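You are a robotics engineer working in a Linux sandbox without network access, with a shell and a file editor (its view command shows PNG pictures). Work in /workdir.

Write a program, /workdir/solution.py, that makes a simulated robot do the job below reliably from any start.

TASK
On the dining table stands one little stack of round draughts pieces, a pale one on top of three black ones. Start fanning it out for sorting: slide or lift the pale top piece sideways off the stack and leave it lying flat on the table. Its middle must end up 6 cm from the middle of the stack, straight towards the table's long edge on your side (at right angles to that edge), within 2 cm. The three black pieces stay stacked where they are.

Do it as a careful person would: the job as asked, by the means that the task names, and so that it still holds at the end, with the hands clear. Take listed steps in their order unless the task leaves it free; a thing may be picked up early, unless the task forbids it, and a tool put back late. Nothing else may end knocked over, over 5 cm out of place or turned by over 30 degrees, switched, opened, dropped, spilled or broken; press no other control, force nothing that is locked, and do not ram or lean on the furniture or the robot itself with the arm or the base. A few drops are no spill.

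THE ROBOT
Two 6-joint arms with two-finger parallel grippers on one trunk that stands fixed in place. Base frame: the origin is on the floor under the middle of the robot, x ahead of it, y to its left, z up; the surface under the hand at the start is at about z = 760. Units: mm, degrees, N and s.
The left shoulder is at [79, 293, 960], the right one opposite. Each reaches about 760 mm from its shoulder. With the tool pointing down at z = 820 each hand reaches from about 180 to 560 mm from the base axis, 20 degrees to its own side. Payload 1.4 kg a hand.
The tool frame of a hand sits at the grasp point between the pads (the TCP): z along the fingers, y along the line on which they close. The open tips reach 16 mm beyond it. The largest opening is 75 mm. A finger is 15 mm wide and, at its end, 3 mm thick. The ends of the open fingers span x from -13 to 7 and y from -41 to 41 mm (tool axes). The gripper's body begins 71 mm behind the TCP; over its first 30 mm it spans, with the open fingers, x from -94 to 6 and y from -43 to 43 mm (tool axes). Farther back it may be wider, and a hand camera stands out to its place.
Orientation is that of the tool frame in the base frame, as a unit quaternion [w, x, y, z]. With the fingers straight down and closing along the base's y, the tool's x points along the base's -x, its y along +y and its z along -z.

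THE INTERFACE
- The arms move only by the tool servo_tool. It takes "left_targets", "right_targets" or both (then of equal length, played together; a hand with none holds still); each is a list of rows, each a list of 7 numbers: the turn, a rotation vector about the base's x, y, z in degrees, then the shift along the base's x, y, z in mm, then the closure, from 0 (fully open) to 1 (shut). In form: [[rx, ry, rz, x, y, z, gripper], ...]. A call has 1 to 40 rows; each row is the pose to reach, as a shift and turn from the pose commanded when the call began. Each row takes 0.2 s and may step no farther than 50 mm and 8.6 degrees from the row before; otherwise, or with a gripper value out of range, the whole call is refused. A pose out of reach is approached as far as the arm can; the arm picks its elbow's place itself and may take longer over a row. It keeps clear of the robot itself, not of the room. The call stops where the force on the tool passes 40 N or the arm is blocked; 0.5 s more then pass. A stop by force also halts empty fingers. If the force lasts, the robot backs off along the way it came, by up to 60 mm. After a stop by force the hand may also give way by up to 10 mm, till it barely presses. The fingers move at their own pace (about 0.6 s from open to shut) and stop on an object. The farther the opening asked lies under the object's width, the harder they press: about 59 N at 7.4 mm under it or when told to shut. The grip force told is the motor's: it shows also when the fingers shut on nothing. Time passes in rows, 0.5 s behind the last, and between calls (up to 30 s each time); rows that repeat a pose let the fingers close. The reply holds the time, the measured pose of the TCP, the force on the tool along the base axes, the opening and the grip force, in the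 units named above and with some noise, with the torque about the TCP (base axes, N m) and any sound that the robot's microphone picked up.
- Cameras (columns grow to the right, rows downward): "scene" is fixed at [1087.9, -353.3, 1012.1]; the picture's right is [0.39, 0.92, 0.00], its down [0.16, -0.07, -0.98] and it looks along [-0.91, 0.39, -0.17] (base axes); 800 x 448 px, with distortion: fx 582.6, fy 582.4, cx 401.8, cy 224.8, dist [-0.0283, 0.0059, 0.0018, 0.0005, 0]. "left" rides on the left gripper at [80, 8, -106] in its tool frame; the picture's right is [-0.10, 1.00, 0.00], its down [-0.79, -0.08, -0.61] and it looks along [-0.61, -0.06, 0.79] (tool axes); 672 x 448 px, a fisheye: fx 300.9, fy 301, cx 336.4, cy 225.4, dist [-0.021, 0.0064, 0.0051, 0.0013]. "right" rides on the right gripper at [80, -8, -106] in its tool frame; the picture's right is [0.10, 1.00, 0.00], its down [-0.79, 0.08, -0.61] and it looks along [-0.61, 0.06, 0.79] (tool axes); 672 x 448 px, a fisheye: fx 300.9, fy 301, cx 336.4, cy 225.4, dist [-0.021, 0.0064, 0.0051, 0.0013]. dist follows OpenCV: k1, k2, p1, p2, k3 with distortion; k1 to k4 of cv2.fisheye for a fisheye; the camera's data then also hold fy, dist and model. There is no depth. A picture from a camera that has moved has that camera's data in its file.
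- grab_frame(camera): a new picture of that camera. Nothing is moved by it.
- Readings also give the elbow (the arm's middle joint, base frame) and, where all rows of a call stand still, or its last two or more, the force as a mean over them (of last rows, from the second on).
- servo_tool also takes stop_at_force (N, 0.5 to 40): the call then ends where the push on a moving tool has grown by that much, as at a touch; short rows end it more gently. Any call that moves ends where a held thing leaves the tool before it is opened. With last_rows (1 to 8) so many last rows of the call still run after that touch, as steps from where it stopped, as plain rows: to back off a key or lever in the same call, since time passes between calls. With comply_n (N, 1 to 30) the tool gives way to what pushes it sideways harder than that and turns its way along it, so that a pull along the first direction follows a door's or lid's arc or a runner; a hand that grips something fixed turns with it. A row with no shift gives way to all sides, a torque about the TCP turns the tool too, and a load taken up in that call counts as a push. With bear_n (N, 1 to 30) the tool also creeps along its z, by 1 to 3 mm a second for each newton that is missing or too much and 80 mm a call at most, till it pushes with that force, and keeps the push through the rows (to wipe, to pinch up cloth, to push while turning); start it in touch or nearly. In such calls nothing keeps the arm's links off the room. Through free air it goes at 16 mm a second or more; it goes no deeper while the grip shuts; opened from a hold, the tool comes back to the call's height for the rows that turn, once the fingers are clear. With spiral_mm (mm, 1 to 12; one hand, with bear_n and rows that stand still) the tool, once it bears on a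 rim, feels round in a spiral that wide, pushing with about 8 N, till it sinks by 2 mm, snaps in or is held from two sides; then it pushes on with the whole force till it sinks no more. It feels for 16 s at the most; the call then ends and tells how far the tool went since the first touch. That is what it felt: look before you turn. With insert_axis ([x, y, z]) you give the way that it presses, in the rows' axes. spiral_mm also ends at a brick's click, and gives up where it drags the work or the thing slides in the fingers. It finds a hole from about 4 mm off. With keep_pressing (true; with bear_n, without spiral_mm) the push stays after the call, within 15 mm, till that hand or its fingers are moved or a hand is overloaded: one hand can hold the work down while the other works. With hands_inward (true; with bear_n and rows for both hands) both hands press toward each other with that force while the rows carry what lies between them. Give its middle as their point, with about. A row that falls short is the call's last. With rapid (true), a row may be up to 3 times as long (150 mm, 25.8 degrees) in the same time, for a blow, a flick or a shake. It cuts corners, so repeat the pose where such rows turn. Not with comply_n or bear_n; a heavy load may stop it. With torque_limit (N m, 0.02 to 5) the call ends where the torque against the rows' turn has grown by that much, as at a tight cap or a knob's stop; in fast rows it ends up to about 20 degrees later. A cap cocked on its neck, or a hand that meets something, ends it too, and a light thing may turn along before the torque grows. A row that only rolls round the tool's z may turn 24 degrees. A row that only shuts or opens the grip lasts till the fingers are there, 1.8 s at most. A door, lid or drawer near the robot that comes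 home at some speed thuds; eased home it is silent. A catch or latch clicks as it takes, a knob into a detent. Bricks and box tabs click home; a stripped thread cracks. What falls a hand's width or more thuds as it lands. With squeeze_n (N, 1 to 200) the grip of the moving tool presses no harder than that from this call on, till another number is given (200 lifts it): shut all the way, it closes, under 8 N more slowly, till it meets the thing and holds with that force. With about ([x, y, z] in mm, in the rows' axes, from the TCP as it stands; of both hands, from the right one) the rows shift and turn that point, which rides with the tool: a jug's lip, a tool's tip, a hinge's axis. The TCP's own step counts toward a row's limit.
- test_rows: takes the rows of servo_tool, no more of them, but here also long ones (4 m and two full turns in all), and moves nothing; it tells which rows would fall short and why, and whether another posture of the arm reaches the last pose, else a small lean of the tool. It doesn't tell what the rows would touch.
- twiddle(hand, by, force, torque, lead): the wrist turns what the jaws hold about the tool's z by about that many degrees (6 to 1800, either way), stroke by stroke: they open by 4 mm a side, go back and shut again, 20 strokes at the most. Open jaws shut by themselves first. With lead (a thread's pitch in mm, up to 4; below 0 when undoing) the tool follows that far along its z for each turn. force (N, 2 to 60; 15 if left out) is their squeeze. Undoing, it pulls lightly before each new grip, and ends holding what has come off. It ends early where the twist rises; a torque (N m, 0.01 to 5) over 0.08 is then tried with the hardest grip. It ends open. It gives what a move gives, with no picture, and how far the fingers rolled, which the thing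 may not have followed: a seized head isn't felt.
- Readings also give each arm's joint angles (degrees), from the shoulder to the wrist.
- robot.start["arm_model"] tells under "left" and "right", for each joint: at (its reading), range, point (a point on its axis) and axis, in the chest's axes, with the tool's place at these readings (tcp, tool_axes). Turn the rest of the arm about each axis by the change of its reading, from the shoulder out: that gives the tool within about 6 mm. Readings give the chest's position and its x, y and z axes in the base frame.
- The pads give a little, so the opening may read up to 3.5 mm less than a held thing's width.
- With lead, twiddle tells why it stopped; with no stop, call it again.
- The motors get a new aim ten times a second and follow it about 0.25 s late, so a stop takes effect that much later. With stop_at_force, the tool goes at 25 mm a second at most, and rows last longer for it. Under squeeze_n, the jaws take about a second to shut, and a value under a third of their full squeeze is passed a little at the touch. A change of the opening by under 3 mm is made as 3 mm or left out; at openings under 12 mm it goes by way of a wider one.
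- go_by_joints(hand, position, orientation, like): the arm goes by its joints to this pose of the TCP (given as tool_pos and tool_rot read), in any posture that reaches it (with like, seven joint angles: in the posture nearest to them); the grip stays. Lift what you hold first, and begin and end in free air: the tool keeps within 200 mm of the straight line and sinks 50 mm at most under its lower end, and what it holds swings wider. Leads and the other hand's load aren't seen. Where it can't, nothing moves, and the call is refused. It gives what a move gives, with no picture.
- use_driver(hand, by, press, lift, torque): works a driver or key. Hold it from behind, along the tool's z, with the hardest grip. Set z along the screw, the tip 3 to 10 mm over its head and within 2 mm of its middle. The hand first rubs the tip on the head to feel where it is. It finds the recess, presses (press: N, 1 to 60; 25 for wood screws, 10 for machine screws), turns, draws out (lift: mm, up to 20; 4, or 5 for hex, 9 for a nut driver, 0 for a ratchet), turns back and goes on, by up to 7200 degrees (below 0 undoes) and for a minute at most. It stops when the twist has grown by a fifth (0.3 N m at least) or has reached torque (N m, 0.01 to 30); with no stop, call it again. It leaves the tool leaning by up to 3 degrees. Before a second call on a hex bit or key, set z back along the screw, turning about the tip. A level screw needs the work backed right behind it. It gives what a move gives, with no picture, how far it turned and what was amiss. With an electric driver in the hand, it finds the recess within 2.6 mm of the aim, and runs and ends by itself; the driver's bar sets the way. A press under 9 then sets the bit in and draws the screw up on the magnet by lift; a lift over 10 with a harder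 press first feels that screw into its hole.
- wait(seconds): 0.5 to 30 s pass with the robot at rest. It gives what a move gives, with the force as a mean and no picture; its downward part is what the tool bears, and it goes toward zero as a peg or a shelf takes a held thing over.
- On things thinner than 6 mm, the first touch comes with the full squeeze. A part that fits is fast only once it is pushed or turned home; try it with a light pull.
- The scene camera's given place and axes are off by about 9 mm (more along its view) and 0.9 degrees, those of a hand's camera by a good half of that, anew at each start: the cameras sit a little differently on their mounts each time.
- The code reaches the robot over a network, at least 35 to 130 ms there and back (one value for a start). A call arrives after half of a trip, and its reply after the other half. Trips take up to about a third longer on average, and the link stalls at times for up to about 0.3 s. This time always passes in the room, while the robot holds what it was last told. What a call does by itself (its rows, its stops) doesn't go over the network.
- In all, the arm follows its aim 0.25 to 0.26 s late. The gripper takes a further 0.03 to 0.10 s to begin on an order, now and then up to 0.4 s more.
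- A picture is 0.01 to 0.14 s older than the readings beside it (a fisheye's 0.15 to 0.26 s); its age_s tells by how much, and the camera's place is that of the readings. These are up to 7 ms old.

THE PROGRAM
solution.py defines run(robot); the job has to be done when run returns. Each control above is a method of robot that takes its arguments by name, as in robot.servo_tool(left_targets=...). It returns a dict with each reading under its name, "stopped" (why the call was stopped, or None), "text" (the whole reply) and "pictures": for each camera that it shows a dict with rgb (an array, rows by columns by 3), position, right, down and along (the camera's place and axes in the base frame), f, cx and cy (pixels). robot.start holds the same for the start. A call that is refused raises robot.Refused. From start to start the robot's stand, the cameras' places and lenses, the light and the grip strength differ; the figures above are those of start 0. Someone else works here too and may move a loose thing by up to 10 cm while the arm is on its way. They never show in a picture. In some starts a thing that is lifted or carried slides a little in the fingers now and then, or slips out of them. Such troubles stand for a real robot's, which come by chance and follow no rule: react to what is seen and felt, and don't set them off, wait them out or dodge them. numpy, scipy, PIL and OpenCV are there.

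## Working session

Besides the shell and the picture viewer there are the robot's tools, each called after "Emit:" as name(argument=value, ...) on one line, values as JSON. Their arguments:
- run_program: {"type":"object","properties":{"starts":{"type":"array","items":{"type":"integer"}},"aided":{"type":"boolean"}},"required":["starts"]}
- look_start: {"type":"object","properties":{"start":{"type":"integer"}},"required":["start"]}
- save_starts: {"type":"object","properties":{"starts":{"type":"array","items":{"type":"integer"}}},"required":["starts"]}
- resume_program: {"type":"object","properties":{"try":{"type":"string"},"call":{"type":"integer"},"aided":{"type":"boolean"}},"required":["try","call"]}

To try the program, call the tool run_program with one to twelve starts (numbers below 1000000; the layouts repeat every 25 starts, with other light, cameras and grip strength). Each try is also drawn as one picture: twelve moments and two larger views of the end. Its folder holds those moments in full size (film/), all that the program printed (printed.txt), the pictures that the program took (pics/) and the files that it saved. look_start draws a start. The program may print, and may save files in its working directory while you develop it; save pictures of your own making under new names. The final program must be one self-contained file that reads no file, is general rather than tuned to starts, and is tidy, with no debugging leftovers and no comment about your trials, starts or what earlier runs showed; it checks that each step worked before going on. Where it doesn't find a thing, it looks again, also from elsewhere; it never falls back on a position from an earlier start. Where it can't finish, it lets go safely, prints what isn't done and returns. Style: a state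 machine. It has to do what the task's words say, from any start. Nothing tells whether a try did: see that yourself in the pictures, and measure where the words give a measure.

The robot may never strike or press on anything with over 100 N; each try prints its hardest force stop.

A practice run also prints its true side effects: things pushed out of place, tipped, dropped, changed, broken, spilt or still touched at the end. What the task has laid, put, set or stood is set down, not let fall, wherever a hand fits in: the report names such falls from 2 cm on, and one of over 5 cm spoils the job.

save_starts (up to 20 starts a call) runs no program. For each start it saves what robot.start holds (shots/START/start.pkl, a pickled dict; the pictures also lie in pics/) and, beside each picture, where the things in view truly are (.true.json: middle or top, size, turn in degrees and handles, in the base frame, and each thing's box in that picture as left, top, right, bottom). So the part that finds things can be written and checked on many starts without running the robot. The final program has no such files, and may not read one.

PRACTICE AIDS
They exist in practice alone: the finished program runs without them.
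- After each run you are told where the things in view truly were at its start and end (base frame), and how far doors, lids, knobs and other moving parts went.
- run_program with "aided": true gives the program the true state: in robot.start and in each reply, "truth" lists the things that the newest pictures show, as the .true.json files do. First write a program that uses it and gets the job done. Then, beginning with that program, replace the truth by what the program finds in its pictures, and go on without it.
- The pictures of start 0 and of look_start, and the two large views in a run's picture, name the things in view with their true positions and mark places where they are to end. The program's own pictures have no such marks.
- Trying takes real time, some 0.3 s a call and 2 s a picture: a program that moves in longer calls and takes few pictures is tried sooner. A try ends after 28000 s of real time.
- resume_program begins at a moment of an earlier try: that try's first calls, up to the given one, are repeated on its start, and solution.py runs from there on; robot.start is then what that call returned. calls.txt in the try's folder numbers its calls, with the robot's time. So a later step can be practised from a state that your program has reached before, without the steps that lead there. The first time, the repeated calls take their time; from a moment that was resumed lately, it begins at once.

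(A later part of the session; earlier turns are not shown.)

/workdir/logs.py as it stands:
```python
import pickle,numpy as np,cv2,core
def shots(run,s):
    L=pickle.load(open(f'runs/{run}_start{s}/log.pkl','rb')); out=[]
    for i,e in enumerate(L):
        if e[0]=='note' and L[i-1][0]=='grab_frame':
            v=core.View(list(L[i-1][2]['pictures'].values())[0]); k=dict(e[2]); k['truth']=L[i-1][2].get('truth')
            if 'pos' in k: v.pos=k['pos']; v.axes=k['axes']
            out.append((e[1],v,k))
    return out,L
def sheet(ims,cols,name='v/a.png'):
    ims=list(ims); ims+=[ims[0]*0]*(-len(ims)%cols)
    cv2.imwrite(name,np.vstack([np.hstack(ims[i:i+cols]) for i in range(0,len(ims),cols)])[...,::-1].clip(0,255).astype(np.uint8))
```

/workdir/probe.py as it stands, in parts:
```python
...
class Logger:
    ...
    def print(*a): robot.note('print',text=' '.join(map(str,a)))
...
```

Emit:
run_program(starts=[2,3,4,5,6,7,8,9,10,11,12,13], aided=true)

```text
start 2: the program ran to its end; ended at 58 s after 47 calls; force stops 0; side effects: none; picture: runs/008_start2/film.png
truly, at the start (base frame, mm): pale draughts piece middle [460.0, 49.0, 791.0], turned -135.0 degrees; dining table top [417.0, -7.0, 760.0], turned -135.0 degrees; dark draughts piece middle [460.0, 49.0, 782.0], turned -135.0 degrees; lighter trigger middle [268.0, 321.0, 789.0], slid to -0.0 (shut 0.0, open 4.0); long gas lighter middle [291.0, 305.0, 772.0], turned -35.0 degrees; dark draughts piece middle [460.0, 49.0, 773.0], turned -135.0 degrees; dark draughts piece middle [460.0, 49.0, 764.0], turned -135.0 degrees; double-one domino middle [136.0, 413.0, 764.0], turned 134.0 degrees; bread roll middle [696.0, -308.0, 791.0]; double-five domino middle [168.0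, 475.0, 764.0], turned 121.0 degrees; three-one domino middle [124.0, 474.0, 764.0], turned 102.0 degrees
truly, at the end (base frame, mm): pale draughts piece middle [418.0, 6.0, 764.0], turned -135.0 degrees; dining table top [417.0, -7.0, 760.0], turned -135.0 degrees; dark draughts piece middle [460.0, 50.0, 782.0], turned -135.0 degrees; dark draughts piece middle [460.0, 50.0, 773.0], turned -135.0 degrees; dark draughts piece middle [460.0, 49.0, 764.0], turned -135.0 degrees; lighter trigger middle [268.0, 321.0, 789.0], slid to -0.0 (shut 0.0, open 4.0); long gas lighter middle [291.0, 305.0, 772.0], turned -35.0 degrees; double-five domino middle [168.0, 475.0, 764.0], turned 121.0 degrees; double-one domino middle [136.0, 413.0, 764.0], turned 134.0 degrees; pale draughts piece middle [310.0, 571.0, 776.0], turned 139.0 degrees; three-one domino middle [124.0, 474.0, 764.0], turned 102.0 degrees; two-one domino middle [154.0, 539.0, 764.0], turned 116.0 degrees; one-blank domino middle [115.0, 537.0, 764.0], turned 107.0 degrees; pale draughts piece middle [306.0, 624.0, 776.0], turned -146.0 degrees; five-four domino middle [77.0, 512.0, 764.0], turned -80.0 degrees; pale draughts piece middle [359.0, 628.0, 776.0], turned 162.0 degrees
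truly, parts that move: lighter trigger slides from 0 (shut) to 4 (open) mm: -0 at the start, -0 to -0 on the way, -0 at the end; lantern wick knob turns from 0 (shut) to 120 (open) degrees: 0 at the start, 0 to 0 on the way, 0 at the end

start 3: the program ran to its end; ended at 46 s after 39 calls; force stops 0; side effects: none; picture: runs/008_start3/film.png
truly, at the start (base frame, mm): pale draughts piece middle [495.0, 14.0, 791.0], turned -135.0 degrees; dining table top [453.0, -42.0, 760.0], turned -135.0 degrees; dark draughts piece middle [495.0, 14.0, 782.0], turned -135.0 degrees; lighter trigger middle [303.0, 286.0, 789.0], slid to -0.0 (shut 0.0, open 4.0); dark draughts piece middle [495.0, 14.0, 773.0], turned -135.0 degrees; dark draughts piece middle [495.0, 14.0, 764.0], turned -135.0 degrees; long gas lighter middle [326.0, 270.0, 772.0], turned -35.0 degrees; three-two domino middle [136.0, 316.0, 764.0], turned -120.0 degrees; double-one domino middle [171.0, 378.0, 764.0], turned 134.0 degrees; double-blank domino middle [56.0, 286.0, 764.0], turned -11.0 degrees; five-one domino middle [116.0, 353.0, 764.0], turned -134.0 degrees; two-blank domino middle [61.0, 322.0, 764.0], turned 169.0 degrees; double-five domino middle [204.0, 440.0, 764.0], turned 121.0 degrees; six-blank domino middle [63.0, 364.0, 764.0], turned -178.0 degrees; double-three domino middle [123.0, 411.0, 764.0], turned -85.0 degrees; three-one domino middle [159.0, 438.0, 764.0], turned 102.0 degrees
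truly, at the end (base frame, mm): pale draughts piece middle [453.0, -26.0, 764.0], turned -133.0 degrees; dining table top [453.0, -42.0, 760.0], turned -135.0 degrees; dark draughts piece middle [495.0, 14.0, 782.0], turned -135.0 degrees; dark draughts piece middle [495.0, 14.0, 773.0], turned -135.0 degrees; dark draughts piece middle [495.0, 14.0, 764.0], turned -135.0 degrees; lighter trigger middle [303.0, 286.0, 789.0], slid to -0.0 (shut 0.0, open 4.0); long gas lighter middle [326.0, 270.0, 772.0], turned -35.0 degrees; double-five domino middle [204.0, 440.0, 764.0], turned 121.0 degrees; double-one domino middle [171.0, 378.0, 764.0], turned 134.0 degrees; three-one domino middle [159.0, 438.0, 764.0], turned 102.0 degrees; pale draughts piece middle [345.0, 536.0, 776.0], turned 139.0 degrees; two-one domino middle [189.0, 504.0, 764.0], turned 116.0 degrees; double-three domino middle [123.0, 411.0, 764.0], turned -85.0 degrees; three-two domino middle [136.0, 316.0, 764.0], turned -120.0 degrees; five-one domino middle [116.0, 353.0, 764.0], turned -134.0 degrees; one-blank domino middle [150.0, 502.0, 764.0], turned 107.0 degrees
truly, parts that move: lighter trigger slides from 0 (shut) to 4 (open) mm: -0 at the start, -0 to -0 on the way, -0 at the end; lantern wick knob turns from 0 (shut) to 120 (open) degrees: 0 at the start, 0 to 0 on the way, 0 at the end

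start 4: the program ran to its end; ended at 61 s after 54 calls; force stops 0; side effects: none; picture: runs/008_start4/film.png
truly, at the start (base frame, mm): pale draughts piece middle [424.0, 85.0, 791.0], turned -135.0 degrees; dining table top [382.0, 28.0, 760.0], turned -135.0 degrees; dark draughts piece middle [424.0, 85.0, 782.0], turned -135.0 degrees; lighter trigger middle [233.0, 357.0, 789.0], slid to -0.0 (shut 0.0, open 4.0); dark draughts piece middle [424.0, 85.0, 773.0], turned -135.0 degrees; long gas lighter middle [256.0, 341.0, 772.0], turned -35.0 degrees; dark draughts piece middle [424.0, 85.0, 764.0], turned -135.0 degrees; tall candle middle [594.0, 566.0, 880.0], turned -135.0 degrees; double-one domino middle [100.0, 449.0, 764.0], turned 134.0 degrees; double-five domino middle [133.0, 510.0, 764.0], turned 121.0 degrees; short candle middle [700.0, 460.0, 845.0], turned -135.0 degrees; pale draughts piece middle [274.0, 607.0, 776.0], turned 139.0 degrees; lantern wick knob middle [712.0, 108.0, 782.0], turned to 0.0 degrees (shut 0.0, open 120.0); tall brass candlestick middle [594.0, 566.0, 791.0], turned -135.0 degrees; storm lantern globe middle [770.0, 148.0, 881.0], slid to -0.0 (shut 0.0, open 40.0); short brass candlestick middle [700.0, 460.0, 791.0], turned -135.0 degrees
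truly, at the end (base frame, mm): pale draughts piece middle [384.0, 41.0, 764.0], turned -132.0 degrees; dining table top [382.0, 28.0, 760.0], turned -135.0 degrees; dark draughts piece middle [424.0, 85.0, 782.0], turned -135.0 degrees; dark draughts piece middle [424.0, 85.0, 773.0], turned -135.0 degrees; dark draughts piece middle [424.0, 85.0, 764.0], turned -135.0 degrees; lighter trigger middle [233.0, 357.0, 789.0], slid to -0.0 (shut 0.0, open 4.0); long gas lighter middle [256.0, 341.0, 772.0], turned -35.0 degrees; double-one domino middle [100.0, 449.0, 764.0], turned 134.0 degrees; double-five domino middle [133.0, 510.0, 764.0], turned 121.0 degrees; pale draughts piece middle [274.0, 607.0, 776.0], turned 139.0 degrees; three-one domino middle [88.0, 509.0, 764.0], turned 102.0 degrees; two-one domino middle [118.0, 574.0, 764.0], turned 116.0 degrees; double-three domino middle [53.0, 482.0, 764.0], turned -85.0 degrees; pale draughts piece middle [271.0, 659.0, 776.0], turned -146.0 degrees; pale draughts piece middle [324.0, 663.0, 776.0], turned 162.0 degrees; one-blank domino middle [79.0, 573.0, 764.0], turned 107.0 degrees
truly, parts that move: lighter trigger slides from 0 (shut) to 4 (open) mm: -0 at the start, -0 to -0 on the way, -0 at the end; lantern wick knob turns from 0 (shut) to 120 (open) degrees: 0 at the start, 0 to 0 on the way, 0 at the end; storm lantern globe slides from 0 (shut) to 40 (open) mm: -0 at the start, -0 to -0 on the way, -0 at the end

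start 5: the program ran to its end; ended at 65 s after 53 calls; force stops 0; side effects: none; picture: runs/008_start5/film.png
truly, at the start (base frame, mm): pale draughts piece middle [460.0, 49.0, 791.0], turned -135.0 degrees; dining table top [417.0, -7.0, 760.0], turned -135.0 degrees; dark draughts piece middle [460.0, 49.0, 782.0], turned -135.0 degrees; dark draughts piece middle [460.0, 49.0, 773.0], turned -135.0 degrees; dark draughts piece middle [460.0, 49.0, 764.0], turned -135.0 degrees; lighter trigger middle [268.0, 321.0, 789.0], slid to -0.0 (shut 0.0, open 4.0); long gas lighter middle [291.0, 305.0, 772.0], turned -35.0 degrees; three-two domino middle [100.0, 351.0, 764.0], turned -120.0 degrees; bread roll middle [696.0, -308.0, 791.0]; double-one domino middle [136.0, 413.0, 764.0], turned 134.0 degrees; lantern wick knob middle [748.0, 72.0, 782.0], turned to 0.0 degrees (shut 0.0, open 120.0); five-one domino middle [81.0, 388.0, 764.0], turned -134.0 degrees; double-five domino middle [168.0, 475.0, 764.0], turned 121.0 degrees; storm lantern globe middle [806.0, 113.0, 881.0], slid to -0.0 (shut 0.0, open 40.0); storm lantern middle [806.0, 113.0, 924.0], turned -55.0 degrees; three-one domino middle [124.0, 474.0, 764.0], turned 102.0 degrees
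truly, at the end (base frame, mm): pale draughts piece middle [416.0, 11.0, 764.0], turned -135.0 degrees; dining table top [417.0, -7.0, 760.0], turned -135.0 degrees; dark draughts piece middle [459.0, 49.0, 782.0], turned -135.0 degrees; dark draughts piece middle [459.0, 49.0, 773.0], turned -135.0 degrees; dark draughts piece middle [460.0, 49.0, 764.0], turned -135.0 degrees; lighter trigger middle [268.0, 321.0, 789.0], slid to -0.0 (shut 0.0, open 4.0); long gas lighter middle [291.0, 305.0, 772.0], turned -35.0 degrees; double-five domino middle [168.0, 475.0, 764.0], turned 121.0 degrees; double-one domino middle [136.0, 413.0, 764.0], turned 134.0 degrees; pale draughts piece middle [310.0, 571.0, 776.0], turned 139.0 degrees; three-two domino middle [100.0, 351.0, 764.0], turned -120.0 degrees; three-one domino middle [124.0, 474.0, 764.0], turned 102.0 degrees; five-one domino middle [81.0, 388.0, 764.0], turned -134.0 degrees; two-one domino middle [154.0, 539.0, 764.0], turned 116.0 degrees; double-three domino middle [88.0, 446.0, 764.0], turned -85.0 degrees; one-blank domino middle [115.0, 537.0, 764.0], turned 107.0 degrees
truly, parts that move: lighter trigger slides from 0 (shut) to 4 (open) mm: -0 at the start, -0 to -0 on the way, -0 at the end; lantern wick knob turns from 0 (shut) to 120 (open) degrees: 0 at the start, 0 to 0 on the way, 0 at the end; storm lantern globe slides from 0 (shut) to 40 (open) mm: -0 at the start, -0 to -0 on the way, -0 at the end

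start 6: the program ran to its end; ended at 52 s after 46 calls; force stops 0; side effects: none; picture: runs/008_start6/film.png
truly, at the start (base frame, mm): pale draughts piece middle [495.0, 14.0, 791.0], turned -135.0 degrees; dining table top [453.0, -42.0, 760.0], turned -135.0 degrees; dark draughts piece middle [495.0, 14.0, 782.0], turned -135.0 degrees; lighter trigger middle [303.0, 286.0, 789.0], slid to -0.0 (shut 0.0, open 4.0); dark draughts piece middle [495.0, 14.0, 773.0], turned -135.0 degrees; dark draughts piece middle [495.0, 14.0, 764.0], turned -135.0 degrees; long gas lighter middle [326.0, 270.0, 772.0], turned -35.0 degrees; three-two domino middle [136.0, 316.0, 764.0], turned -120.0 degrees; double-one domino middle [171.0, 378.0, 764.0], turned 134.0 degrees; five-one domino middle [116.0, 353.0, 764.0], turned -134.0 degrees; double-five domino middle [204.0, 440.0, 764.0], turned 121.0 degrees; three-one domino middle [159.0, 438.0, 764.0], turned 102.0 degrees; double-three domino middle [123.0, 411.0, 764.0], turned -85.0 degrees; pale draughts piece middle [345.0, 536.0, 776.0], turned 139.0 degrees; lantern wick knob middle [783.0, 37.0, 782.0], turned to 0.0 degrees (shut 0.0, open 120.0); two-one domino middle [189.0, 504.0, 764.0], turned 116.0 degrees
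truly, at the end (base frame, mm): pale draughts piece middle [454.0, -29.0, 764.0], turned -127.0 degrees; dining table top [453.0, -42.0, 760.0], turned -135.0 degrees; dark draughts piece middle [495.0, 12.0, 782.0], turned -134.0 degrees; dark draughts piece middle [495.0, 14.0, 773.0], turned -135.0 degrees; dark draughts piece middle [495.0, 14.0, 764.0], turned -135.0 degrees; lighter trigger middle [303.0, 286.0, 789.0], slid to -0.0 (shut 0.0, open 4.0); long gas lighter middle [326.0, 270.0, 772.0], turned -35.0 degrees; double-five domino middle [204.0, 440.0, 764.0], turned 121.0 degrees; double-one domino middle [171.0, 378.0, 764.0], turned 134.0 degrees; three-one domino middle [159.0, 438.0, 764.0], turned 102.0 degrees; pale draughts piece middle [345.0, 536.0, 776.0], turned 139.0 degrees; two-one domino middle [189.0, 504.0, 764.0], turned 116.0 degrees; three-two domino middle [136.0, 316.0, 764.0], turned -120.0 degrees; double-three domino middle [123.0, 411.0, 764.0], turned -85.0 degrees; five-one domino middle [116.0, 353.0, 764.0], turned -134.0 degrees; one-blank domino middle [150.0, 502.0, 764.0], turned 107.0 degrees
truly, parts that move: lighter trigger slides from 0 (shut) to 4 (open) mm: -0 at the start, -0 to -0 on the way, -0 at the end; lantern wick knob turns from 0 (shut) to 120 (open) degrees: 0 at the start, 0 to 0 on the way, 0 at the end

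start 7: the program ran to its end; ended at 47 s after 42 calls; force stops 0; side effects: none; picture: runs/008_start7/film.png
truly, at the start (base frame, mm): pale draughts piece middle [424.0, 85.0, 791.0], turned -135.0 degrees; dining table top [382.0, 28.0, 760.0], turned -135.0 degrees; dark draughts piece middle [424.0, 85.0, 782.0], turned -135.0 degrees; dark draughts piece middle [424.0, 85.0, 773.0], turned -135.0 degrees; dark draughts piece middle [424.0, 85.0, 764.0], turned -135.0 degrees; lighter trigger middle [233.0, 357.0, 789.0], slid to -0.0 (shut 0.0, open 4.0); long gas lighter middle [256.0, 341.0, 772.0], turned -35.0 degrees; double-one domino middle [100.0, 449.0, 764.0], turned 134.0 degrees; lantern wick knob middle [712.0, 108.0, 782.0], turned to 0.0 degrees (shut 0.0, open 120.0); bread roll middle [661.0, -272.0, 791.0]; double-five domino middle [133.0, 510.0, 764.0], turned 121.0 degrees; storm lantern globe middle [770.0, 148.0, 881.0], slid to -0.0 (shut 0.0, open 40.0); storm lantern middle [771.0, 148.0, 924.0], turned -55.0 degrees
truly, at the end (base frame, mm): pale draughts piece middle [386.0, 45.0, 764.0], turned -135.0 degrees; dining table top [382.0, 28.0, 760.0], turned -135.0 degrees; dark draughts piece middle [424.0, 85.0, 782.0], turned -135.0 degrees; dark draughts piece middle [424.0, 85.0, 773.0], turned -135.0 degrees; dark draughts piece middle [424.0, 85.0, 764.0], turned -135.0 degrees; lighter trigger middle [233.0, 357.0, 789.0], slid to -0.0 (shut 0.0, open 4.0); long gas lighter middle [256.0, 341.0, 772.0], turned -35.0 degrees; double-one domino middle [100.0, 449.0, 764.0], turned 134.0 degrees; double-five domino middle [133.0, 510.0, 764.0], turned 121.0 degrees; pale draughts piece middle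 [275.0, 607.0, 776.0], turned 139.0 degrees; three-one domino middle [88.0, 509.0, 764.0], turned 102.0 degrees; two-one domino middle [118.0, 574.0, 764.0], turned 116.0 degrees; pale draughts piece middle [271.0, 659.0, 776.0], turned -146.0 degrees; pale draughts piece middle [324.0, 663.0, 776.0], turned 162.0 degrees; one-blank domino middle [79.0, 573.0, 764.0], turned 107.0 degrees; five-four domino middle [41.0, 547.0, 764.0], turned -80.0 degrees
truly, parts that move: lighter trigger slides from 0 (shut) to 4 (open) mm: -0 at the start, -0 to -0 on the way, -0 at the end; lantern wick knob turns from 0 (shut) to 120 (open) degrees: 0 at the start, 0 to 0 on the way, 0 at the end; storm lantern globe slides from 0 (shut) to 40 (open) mm: -0 at the start, -0 to -0 on the way, -0 at the end

start 8: the program ran to its end; ended at 47 s after 38 calls; force stops 0; side effects: none; picture: runs/008_start8/film.png
truly, at the start (base frame, mm): pale draughts piece middle [460.0, 49.0, 791.0], turned -135.0 degrees; dining table top [417.0, -7.0, 760.0], turned -135.0 degrees; dark draughts piece middle [460.0, 49.0, 782.0], turned -135.0 degrees; lighter trigger middle [268.0, 321.0, 789.0], slid to -0.0 (shut 0.0, open 4.0); dark draughts piece middle [460.0, 49.0, 773.0], turned -135.0 degrees; dark draughts piece middle [460.0, 49.0, 764.0], turned -135.0 degrees; long gas lighter middle [291.0, 305.0, 772.0], turned -35.0 degrees; three-two domino middle [100.0, 351.0, 764.0], turned -120.0 degrees; double-one domino middle [136.0, 413.0, 764.0], turned 134.0 degrees; double-five domino middle [168.0, 475.0, 764.0], turned 121.0 degrees; double-three domino middle [88.0, 446.0, 764.0], turned -85.0 degrees; three-one domino middle [124.0, 474.0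, 764.0], turned 102.0 degrees
truly, at the end (base frame, mm): pale draughts piece middle [420.0, 4.0, 764.0], turned -137.0 degrees; dining table top [417.0, -7.0, 760.0], turned -135.0 degrees; dark draughts piece middle [460.0, 49.0, 782.0], turned -135.0 degrees; dark draughts piece middle [460.0, 49.0, 773.0], turned -135.0 degrees; dark draughts piece middle [460.0, 49.0, 764.0], turned -135.0 degrees; lighter trigger middle [268.0, 321.0, 789.0], slid to -0.0 (shut 0.0, open 4.0); long gas lighter middle [291.0, 305.0, 772.0], turned -35.0 degrees; double-five domino middle [168.0, 475.0, 764.0], turned 121.0 degrees; double-one domino middle [136.0, 413.0, 764.0], turned 134.0 degrees; pale draughts piece middle [310.0, 571.0, 776.0], turned 139.0 degrees; three-one domino middle [124.0, 474.0, 764.0], turned 102.0 degrees; three-two domino middle [100.0, 351.0, 764.0], turned -120.0 degrees; two-one domino middle [154.0, 539.0, 764.0], turned 116.0 degrees; double-three domino middle [88.0, 446.0, 764.0], turned -85.0 degrees; one-blank domino middle [115.0, 537.0, 764.0], turned 107.0 degrees; pale draughts piece middle [306.0, 624.0, 776.0], turned -146.0 degrees
truly, parts that move: lighter trigger slides from 0 (shut) to 4 (open) mm: -0 at the start, -0 to -0 on the way, -0 at the end; lantern wick knob turns from 0 (shut) to 120 (open) degrees: 0 at the start, 0 to 0 on the way, 0 at the end

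start 9: the program ran to its end; ended at 45 s after 38 calls; force stops 0; side effects: draught dark tipped; draught dark was pushed out of place; draught dark was to be left alone; picture: runs/008_start9/film.png
truly, at the start (base frame, mm): pale draughts piece middle [495.0, 14.0, 791.0], turned -135.0 degrees; dining table top [453.0, -42.0, 760.0], turned -135.0 degrees; dark draughts piece middle [495.0, 14.0, 782.0], turned -135.0 degrees; lighter trigger middle [303.0, 286.0, 789.0], slid to -0.0 (shut 0.0, open 4.0); dark draughts piece middle [495.0, 14.0, 773.0], turned -135.0 degrees; dark draughts piece middle [495.0, 14.0, 764.0], turned -135.0 degrees; long gas lighter middle [326.0, 270.0, 772.0], turned -35.0 degrees; three-two domino middle [136.0, 316.0, 764.0], turned -120.0 degrees; double-one domino middle [171.0, 378.0, 764.0], turned 134.0 degrees; five-one domino middle [116.0, 353.0, 764.0], turned -134.0 degrees; double-five domino middle [204.0, 440.0, 764.0], turned 121.0 degrees; double-three domino middle [123.0, 411.0, 764.0], turned -85.0 degrees; three-one domino middle [159.0, 438.0, 764.0], turned 102.0 degrees
truly, at the end (base frame, mm): pale draughts piece middle [454.0, -25.0, 764.0], turned -113.0 degrees; dining table top [453.0, -42.0, 760.0], turned -135.0 degrees; dark draughts piece middle [432.0, 24.0, 764.0], turned 81.0 degrees; dark draughts piece middle [495.0, 14.0, 773.0], turned -135.0 degrees; dark draughts piece middle [495.0, 14.0, 764.0], turned -135.0 degrees; lighter trigger middle [303.0, 286.0, 789.0], slid to -0.0 (shut 0.0, open 4.0); long gas lighter middle [326.0, 270.0, 772.0], turned -35.0 degrees; double-five domino middle [204.0, 440.0, 764.0], turned 121.0 degrees; double-one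 domino middle [171.0, 378.0, 764.0], turned 134.0 degrees; three-one domino middle [159.0, 438.0, 764.0], turned 102.0 degrees; pale draughts piece middle [345.0, 536.0, 776.0], turned 139.0 degrees; two-one domino middle [189.0, 504.0, 764.0], turned 116.0 degrees; three-two domino middle [136.0, 316.0, 764.0], turned -120.0 degrees; double-three domino middle [123.0, 411.0, 764.0], turned -85.0 degrees; five-one domino middle [116.0, 353.0, 764.0], turned -134.0 degrees; one-blank domino middle [150.0, 502.0, 764.0], turned 107.0 degrees
truly, parts that move: lighter trigger slides from 0 (shut) to 4 (open) mm: -0 at the start, -0 to -0 on the way, -0 at the end

start 10: the program ran to its end; ended at 53 s after 45 calls; force stops 0; side effects: none; picture: runs/008_start10/film.png
truly, at the start (base frame, mm): pale draughts piece middle [424.0, 85.0, 791.0], turned -135.0 degrees; dining table top [382.0, 28.0, 760.0], turned -135.0 degrees; dark draughts piece middle [424.0, 85.0, 782.0], turned -135.0 degrees; dark draughts piece middle [424.0, 85.0, 773.0], turned -135.0 degrees; dark draughts piece middle [424.0, 85.0, 764.0], turned -135.0 degrees; lighter trigger middle [233.0, 357.0, 789.0], slid to -0.0 (shut 0.0, open 4.0); long gas lighter middle [256.0, 341.0, 772.0], turned -35.0 degrees; double-one domino middle [100.0, 449.0, 764.0], turned 134.0 degrees; bread roll middle [661.0, -272.0, 791.0]; double-five domino middle [133.0, 510.0, 764.0], turned 121.0 degrees; lantern wick knob middle [712.0, 108.0, 782.0], turned to 0.0 degrees (shut 0.0, open 120.0); storm lantern globe middle [770.0, 148.0, 881.0], slid to -0.0 (shut 0.0, open 40.0); three-one domino middle [88.0, 509.0, 764.0], turned 102.0 degrees; double-three domino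 middle [53.0, 482.0, 764.0], turned -85.0 degrees
truly, at the end (base frame, mm): pale draughts piece middle [383.0, 42.0, 764.0], turned -135.0 degrees; dining table top [382.0, 28.0, 760.0], turned -135.0 degrees; dark draughts piece middle [424.0, 85.0, 782.0], turned -135.0 degrees; dark draughts piece middle [424.0, 85.0, 773.0], turned -135.0 degrees; dark draughts piece middle [424.0, 85.0, 764.0], turned -135.0 degrees; lighter trigger middle [233.0, 357.0, 789.0], slid to -0.0 (shut 0.0, open 4.0); long gas lighter middle [256.0, 341.0, 772.0], turned -35.0 degrees; double-one domino middle [100.0, 449.0, 764.0], turned 134.0 degrees; double-five domino middle [133.0, 510.0, 764.0], turned 121.0 degrees; pale draughts piece middle [274.0, 607.0, 776.0], turned 139.0 degrees; three-one domino middle [88.0, 509.0, 764.0], turned 102.0 degrees; double-three domino middle [53.0, 482.0, 764.0], turned -85.0 degrees; two-one domino middle [118.0, 574.0, 764.0], turned 116.0 degrees; pale draughts piece middle [271.0, 659.0, 776.0], turned -146.0 degrees; pale draughts piece middle [324.0, 663.0, 776.0], turned 162.0 degrees; one-blank domino middle [79.0, 573.0, 764.0], turned 107.0 degrees
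truly, parts that move: lighter trigger slides from 0 (shut) to 4 (open) mm: -0 at the start, -0 to -0 on the way, -0 at the end; lantern wick knob turns from 0 (shut) to 120 (open) degrees: 0 at the start, 0 to 0 on the way, 0 at the end; storm lantern globe slides from 0 (shut) to 40 (open) mm: -0 at the start, -0 to -0 on the way, -0 at the end

start 11: the program ran to its end; ended at 60 s after 48 calls; force stops 0; side effects: none; picture: runs/008_start11/film.png
truly, at the start (base frame, mm): pale draughts piece middle [460.0, 50.0, 791.0], turned -135.0 degrees; dining table top [417.0, -7.0, 760.0], turned -135.0 degrees; dark draughts piece middle [460.0, 50.0, 782.0], turned -135.0 degrees; dark draughts piece middle [460.0, 50.0, 773.0], turned -135.0 degrees; lighter trigger middle [268.0, 322.0, 789.0], slid to -0.0 (shut 0.0, open 4.0); dark draughts piece middle [460.0, 50.0, 764.0], turned -135.0 degrees; long gas lighter middle [291.0, 305.0, 772.0], turned -35.0 degrees; double-one domino middle [136.0, 413.0, 764.0], turned 134.0 degrees; double-five domino middle [168.0, 475.0, 764.0], turned 121.0 degrees
truly, at the end (base frame, mm): pale draughts piece middle [419.0, 8.0, 764.0], turned -133.0 degrees; dining table top [417.0, -7.0, 760.0], turned -135.0 degrees; dark draughts piece middle [460.0, 50.0, 782.0], turned -135.0 degrees; dark draughts piece middle [460.0, 50.0, 773.0], turned -135.0 degrees; dark draughts piece middle [460.0, 50.0, 764.0], turned -135.0 degrees; lighter trigger middle [268.0, 322.0, 789.0], slid to -0.0 (shut 0.0, open 4.0); long gas lighter middle [291.0, 305.0, 772.0], turned -35.0 degrees; double-five domino middle [168.0, 475.0, 764.0], turned 121.0 degrees; double-one domino middle [136.0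, 413.0, 764.0], turned 134.0 degrees; pale draughts piece middle [310.0, 571.0, 776.0], turned 139.0 degrees; two-one domino middle [154.0, 539.0, 764.0], turned 116.0 degrees; pale draughts piece middle [306.0, 624.0, 776.0], turned -146.0 degrees; pale draughts piece middle [359.0, 628.0, 776.0], turned 162.0 degrees; lantern wick knob middle [748.0, 72.0, 782.0], turned to 0.0 degrees (shut 0.0, open 120.0); tall candle middle [629.0, 530.0, 880.0], turned -135.0 degrees; draughts board middle [353.0, 707.0, 766.0], turned -41.0 degrees
truly, parts that move: lighter trigger slides from 0 (shut) to 4 (open) mm: -0 at the start, -0 to -0 on the way, -0 at the end; lantern wick knob turns from 0 (shut) to 120 (open) degrees: 0 at the start, 0 to 0 on the way, 0 at the end; storm lantern globe slides from 0 (shut) to 40 (open) mm: -0 at the start, -0 to -0 on the way, -0 at the end

start 12: the program ran to its end; ended at 45 s after 36 calls; force stops 0; side effects: none; picture: runs/008_start12/film.png
truly, at the start (base frame, mm): pale draughts piece middle [495.0, 14.0, 791.0], turned -135.0 degrees; dining table top [453.0, -42.0, 760.0], turned -135.0 degrees; dark draughts piece middle [495.0, 14.0, 782.0], turned -135.0 degrees; lighter trigger middle [303.0, 286.0, 789.0], slid to -0.0 (shut 0.0, open 4.0); long gas lighter middle [326.0, 270.0, 772.0], turned -35.0 degrees; dark draughts piece middle [495.0, 14.0, 773.0], turned -135.0 degrees; dark draughts piece middle [495.0, 14.0, 764.0], turned -135.0 degrees; three-two domino middle [136.0, 316.0, 764.0], turned -120.0 degrees; five-one domino middle [116.0, 353.0, 764.0], turned -134.0 degrees; double-one domino middle [171.0, 378.0, 764.0], turned 134.0 degrees; double-three domino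 middle [123.0, 411.0, 764.0], turned -85.0 degrees; double-five domino middle [204.0, 440.0, 764.0], turned 121.0 degrees; three-one domino middle [159.0, 438.0, 764.0], turned 102.0 degrees
truly, at the end (base frame, mm): pale draughts piece middle [452.0, -25.0, 764.0], turned -133.0 degrees; dining table top [453.0, -42.0, 760.0], turned -135.0 degrees; dark draughts piece middle [496.0, 15.0, 782.0], turned -131.0 degrees; dark draughts piece middle [495.0, 14.0, 773.0], turned -135.0 degrees; dark draughts piece middle [495.0, 14.0, 764.0], turned -135.0 degrees; lighter trigger middle [303.0, 286.0, 789.0], slid to -0.0 (shut 0.0, open 4.0); long gas lighter middle [326.0, 270.0, 772.0], turned -35.0 degrees; double-five domino middle [204.0, 440.0, 764.0], turned 121.0 degrees; double-one domino middle [171.0, 378.0, 764.0], turned 134.0 degrees; three-one domino middle [159.0, 438.0, 764.0], turned 102.0 degrees; pale draughts piece middle [345.0, 536.0, 776.0], turned 139.0 degrees; two-one domino middle [189.0, 504.0, 764.0], turned 116.0 degrees; three-two domino middle [136.0, 316.0, 764.0], turned -120.0 degrees; double-three domino middle [123.0, 411.0, 764.0], turned -85.0 degrees; five-one domino middle [116.0, 353.0, 764.0], turned -134.0 degrees; one-blank domino middle [150.0, 502.0, 764.0], turned 107.0 degrees
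truly, parts that move: lighter trigger slides from 0 (shut) to 4 (open) mm: -0 at the start, -0 to -0 on the way, -0 at the end

start 13: the program ran to its end; ended at 56 s after 49 calls; force stops 0; side effects: none; picture: runs/008_start13/film.png
truly, at the start (base frame, mm): pale draughts piece middle [424.0, 85.0, 791.0], turned -135.0 degrees; dining table top [382.0, 28.0, 760.0], turned -135.0 degrees; dark draughts piece middle [424.0, 85.0, 782.0], turned -135.0 degrees; lighter trigger middle [233.0, 357.0, 789.0], slid to -0.0 (shut 0.0, open 4.0); dark draughts piece middle [424.0, 85.0, 773.0], turned -135.0 degrees; dark draughts piece middle [424.0, 85.0, 764.0], turned -135.0 degrees; long gas lighter middle [256.0, 341.0, 772.0], turned -35.0 degrees; bread roll middle [661.0, -272.0, 791.0]; double-one domino middle [100.0, 449.0, 764.0], turned 134.0 degrees; double-five domino middle [133.0, 510.0, 764.0], turned 121.0 degrees; three-one domino middle [88.0, 509.0, 764.0], turned 102.0 degrees; pale draughts piece middle [275.0, 607.0, 776.0], turned 139.0 degrees; bread tray middle [742.0, -276.0, 782.0], turned -45.0 degrees; tall candle middle [594.0, 566.0, 880.0], turned -135.0 degrees; lantern wick knob middle [712.0, 108.0, 782.0], turned to 0.0 degrees (shut 0.0, open 120.0); bread roll middle [781.0, -237.0, 791.0]
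truly, at the end (base frame, mm): pale draughts piece middle [383.0, 46.0, 764.0], turned -134.0 degrees; dining table top [382.0, 28.0, 760.0], turned -135.0 degrees; dark draughts piece middle [424.0, 85.0, 782.0], turned -135.0 degrees; dark draughts piece middle [424.0, 85.0, 773.0], turned -135.0 degrees; dark draughts piece middle [424.0, 85.0, 764.0], turned -135.0 degrees; lighter trigger middle [233.0, 357.0, 789.0], slid to -0.0 (shut 0.0, open 4.0); long gas lighter middle [256.0, 341.0, 772.0], turned -35.0 degrees; double-one domino middle [100.0, 449.0, 764.0], turned 134.0 degrees; double-five domino middle [133.0, 510.0, 764.0], turned 121.0 degrees; pale draughts piece middle [275.0, 607.0, 776.0], turned 139.0 degrees; three-one domino middle [88.0, 509.0, 764.0], turned 102.0 degrees; two-one domino middle [118.0, 574.0, 764.0], turned 116.0 degrees; pale draughts piece middle [271.0, 659.0, 776.0], turned -146.0 degrees; pale draughts piece middle [324.0, 663.0, 776.0], turned 162.0 degrees; one-blank domino middle [79.0, 573.0, 764.0], turned 107.0 degrees; five-four domino middle [41.0, 547.0, 764.0], turned -80.0 degrees
truly, parts that move: lighter trigger slides from 0 (shut) to 4 (open) mm: -0 at the start, -0 to -0 on the way, -0 at the end; lantern wick knob turns from 0 (shut) to 120 (open) degrees: 0 at the start, 0 to 0 on the way, 0 at the end
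```

```bash
cd /workdir && python - <<'E'
from logs import *
ims=[]
for s in range(2,14):
    S,L=shots('008',s); T=[e[2]['text'] for e in L if e[:2]==('note','print')]
    print(s,' | '.join(t for t in T if t.split()[0] in('grip','lift','carry','open')),' |',[t for t in T if t.startswith('touch')][-1]); print('    ',[t for t in T if t.startswith('grasp')][-1],[t for t in T if t.startswith('settle')])
for s in (9,6,12,2):
    S,L=shots('008',s); D={t:v for t,v,k in S}
    ims+=[cv2.resize(D[t].rgb[100:260,250:410],None,fx=2,fy=2,interpolation=cv2.INTER_CUBIC) for t in ['grasp','closed','lifted','carried','low']]
sheet(ims,5)
E
```

```text
2 grip 30.8 [-4.8 -0.6 31.9] | lift [-2.9  0.1  1.5] 30.8 None | lift [ 0.4 -0.   9.8] 30.8 None | carry [ 1.2 -0.1 11.9] 30.8 None | open [  1.1   0.1 -28.1] 54.8  | touch [  0.9   0.1 -28.7] 30.8 5.7
     grasp 0.95 [ 9.   8.2  7.  10. ] d [-0.1  0.1  1. ] tilt [-0.1 -0.4] tip [-5.2 -0.2 30. ] ['settle False 10']
3 grip 30.5 [-4.1  0.7 29.9] | lift [-1.3 -0.4  5.7] 30.5 None | lift [ 1.2  0.2 10.9] 30.5 None | carry [ 2.1  2.  15.3] 30.5 None | open [  1.7  -3.  -29.9] 55.4  | touch [  1.   -0.1 -29.8] 30.5 4.2
     grasp 0.92 [ 9.   5.9  5.7 10. ] d [ 0.3 -0.1  1.1] tilt [0.2 0.3] tip [-4.5  0.8 28.4] ['settle True 3']
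4 grip 31.0 [-6.4 -0.4 28.9] | lift [-3.9  0.2  0.7] 31.0 None | lift [ 0.3 -0.1 11. ] 31.0 None | carry [-0.4 -0.4  6.7] 31.0 None | open [  0.5  -7.  -28.7] 54.5  | touch [  1.3   0.3 -29. ] 30.8 4.3
     grasp 0.89 [ 8.6  5.9  5.7 10. ] d [ 0.2 -0.2 -0.9] tilt [0.1 0.1] tip [-6.2 -0.3 29.1] ['settle True 9', 'settle True 7']
5 grip 30.7 [-6.   0.4 29.6] | lift [-1.1 -0.4  0.5] 30.7 None | lift [-4.5 -0.4  5.1] 30.7 None | lift [ 3.  -0.2 16.8] 30.7 None | carry [-1.3  1.  11.3] 30.7 None | open [  1.6  -4.  -29.4] 54.7  | touch [  1.7   0.1 -28.3] 30.7 5.1
     grasp 1.03 [ 9.3  7.7  7.  10. ] d [ 0.2 -0.2 -0.6] tilt [0.1 0.1] tip [-5.9  0.4 29.7] ['settle True 8', 'settle True 6']
6 grip 30.4 [-6.1 -0.  27.1] | lift [-2.4 -0.4  0.5] 30.4 None | lift [-2.4 -0.4  6.7] 30.4 None | carry [ 1.1 -0.2  7.8] 29.4 None | open [ -0.6  -7.5 -24.8] 54.3  | touch [ -0.5   0.  -25.7] 29.4 6.2
     grasp 0.88 [ 8.6  5.   6.7 10. ] d [-0.2 -0.   0. ] tilt [0.1 0. ] tip [-4.6  0.2 28.9] ['settle True 4', 'settle True 1', 'settle True 3']
7 grip 30.8 [-4.7 -0.9 29.6] | lift [-3.1 -0.   4.1] 30.8 None | lift [ 1.1  0.1 11.9] 30.8 None | carry [ 3.3 -1.1 16.1] 30.8 None | open [  3.6   0.1 -29.1] 54.8  | touch [  3.8   0.5 -28.6] 30.8 2.9
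     grasp 0.98 [10.   8.6  5.3  5.3] d [-1.   0.6 -0. ] tilt [ 0.3 -0.2] tip [-4.2 -0.9 29.6] ['settle True 4', 'settle True 1']
8 grip 30.9 [-4.5 -1.5 28.6] | lift [-2.8  0.1  1.8] 30.9 None | lift [0.8 0.  9.5] 30.9 None | carry [-1.2  2.3  6.1] 30.9 None | open [  0.4   1.2 -28.5] 54.9  | touch [ -0.    0.4 -28.2] 30.9 4.8
     grasp 0.78 [ 9.3  7.3  7.7 10. ] d [-0.2 -0.1  0.9] tilt [-0.2  0. ] tip [-5.  -1.1 29.1] ['settle True 1']
9 grip 31.3 [-6.7  0.  24. ] | lift [-1.4  0.2  1.9] 31.3 None | lift [-1.6 -0.1  5.8] 31.3 None | lift [ 1.1 -0.1 10.5] 31.3 None | carry [-1.   2.4  9.8] 29.4 None | open [  2.6  -1.1 -23.3] 54.5  | touch [  0.7  -0.5 -23.5] 29.4 6.2
     grasp 0.79 [ 8.3  7.3  6.3 10. ] d [ 0.5 -0.6  1. ] tilt [ 0.2 -0.3] tip [-4.8  0.8 28.5] ['settle True 1']
10 grip 31.0 [-7.1  0.7 28.4] | lift [-2.9  0.1  3.4] 31.0 None | lift [ 1.3 -0.  12.1] 31.0 None | carry [ 1.2 -0.7 15.7] 31.0 None | open [  1.1  -4.6 -27. ] 55.0  | touch [  0.6   0.1 -27.9] 31.0 4.3
     grasp 0.83 [ 9.7  9.5  5.3 10. ] d [ 1.2 -0.   0.8] tilt [-0.1  0.3] tip [-7.1  0.9 28.1] ['settle True 9']
11 grip 30.7 [-5.   0.5 31. ] | lift [-1.2 -0.5  4.8] 30.7 None | lift [ 1.  -0.1 10.2] 30.7 None | carry [ 1.6  1.6 15.3] 30.7 None | open [  1.1  -0.1 -30.4] 54.7  | touch [  1.5  -0.1 -29.2] 30.7 2.5
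     grasp 0.95 [ 9.7  7.3  6.3 10. ] d [-0.2  0.1 -0.1] tilt [0.1 0.3] tip [-4.9 -0.6 29.2] ['settle True 10', 'settle True 1']
12 grip 30.8 [-3.   0.6 25.3] | lift [-3.5 -0.3  1.3] 30.8 None | lift [-0.4 -0.2  9.2] 30.8 None | carry [-0.8  3.9  5.5] 30.8 None | open [  1.1  -4.3 -23.8] 54.5  | touch [  0.7   0.2 -25.1] 30.8 3.8
     grasp 0.94 [8.6 5.9 7.  9.4] d [-0.5 -0.2  1. ] tilt [-0.3 -0.6] tip [-3.1  0.2 28.1] ['settle True 1']
13 grip 31.0 [-5.3  0.9 33.3] | lift [-1.4 -0.3  2.6] 31.0 None | lift [ 0.2 -0.2  8.2] 31.0 None | carry [ 0.2  1.1 12.7] 31.0 None | open [  2.8   0.3 -29.7] 54.9  | touch [  2.8   0.  -30.1] 31.0 2.2
     grasp 0.69 [ 8.6  8.2  4.7 10. ] d [ 0.6  0.8 -0.8] tilt [-0.4  0.7] tip [-6.6 -0.5 29.8] ['settle False 10', 'settle True 2']
```

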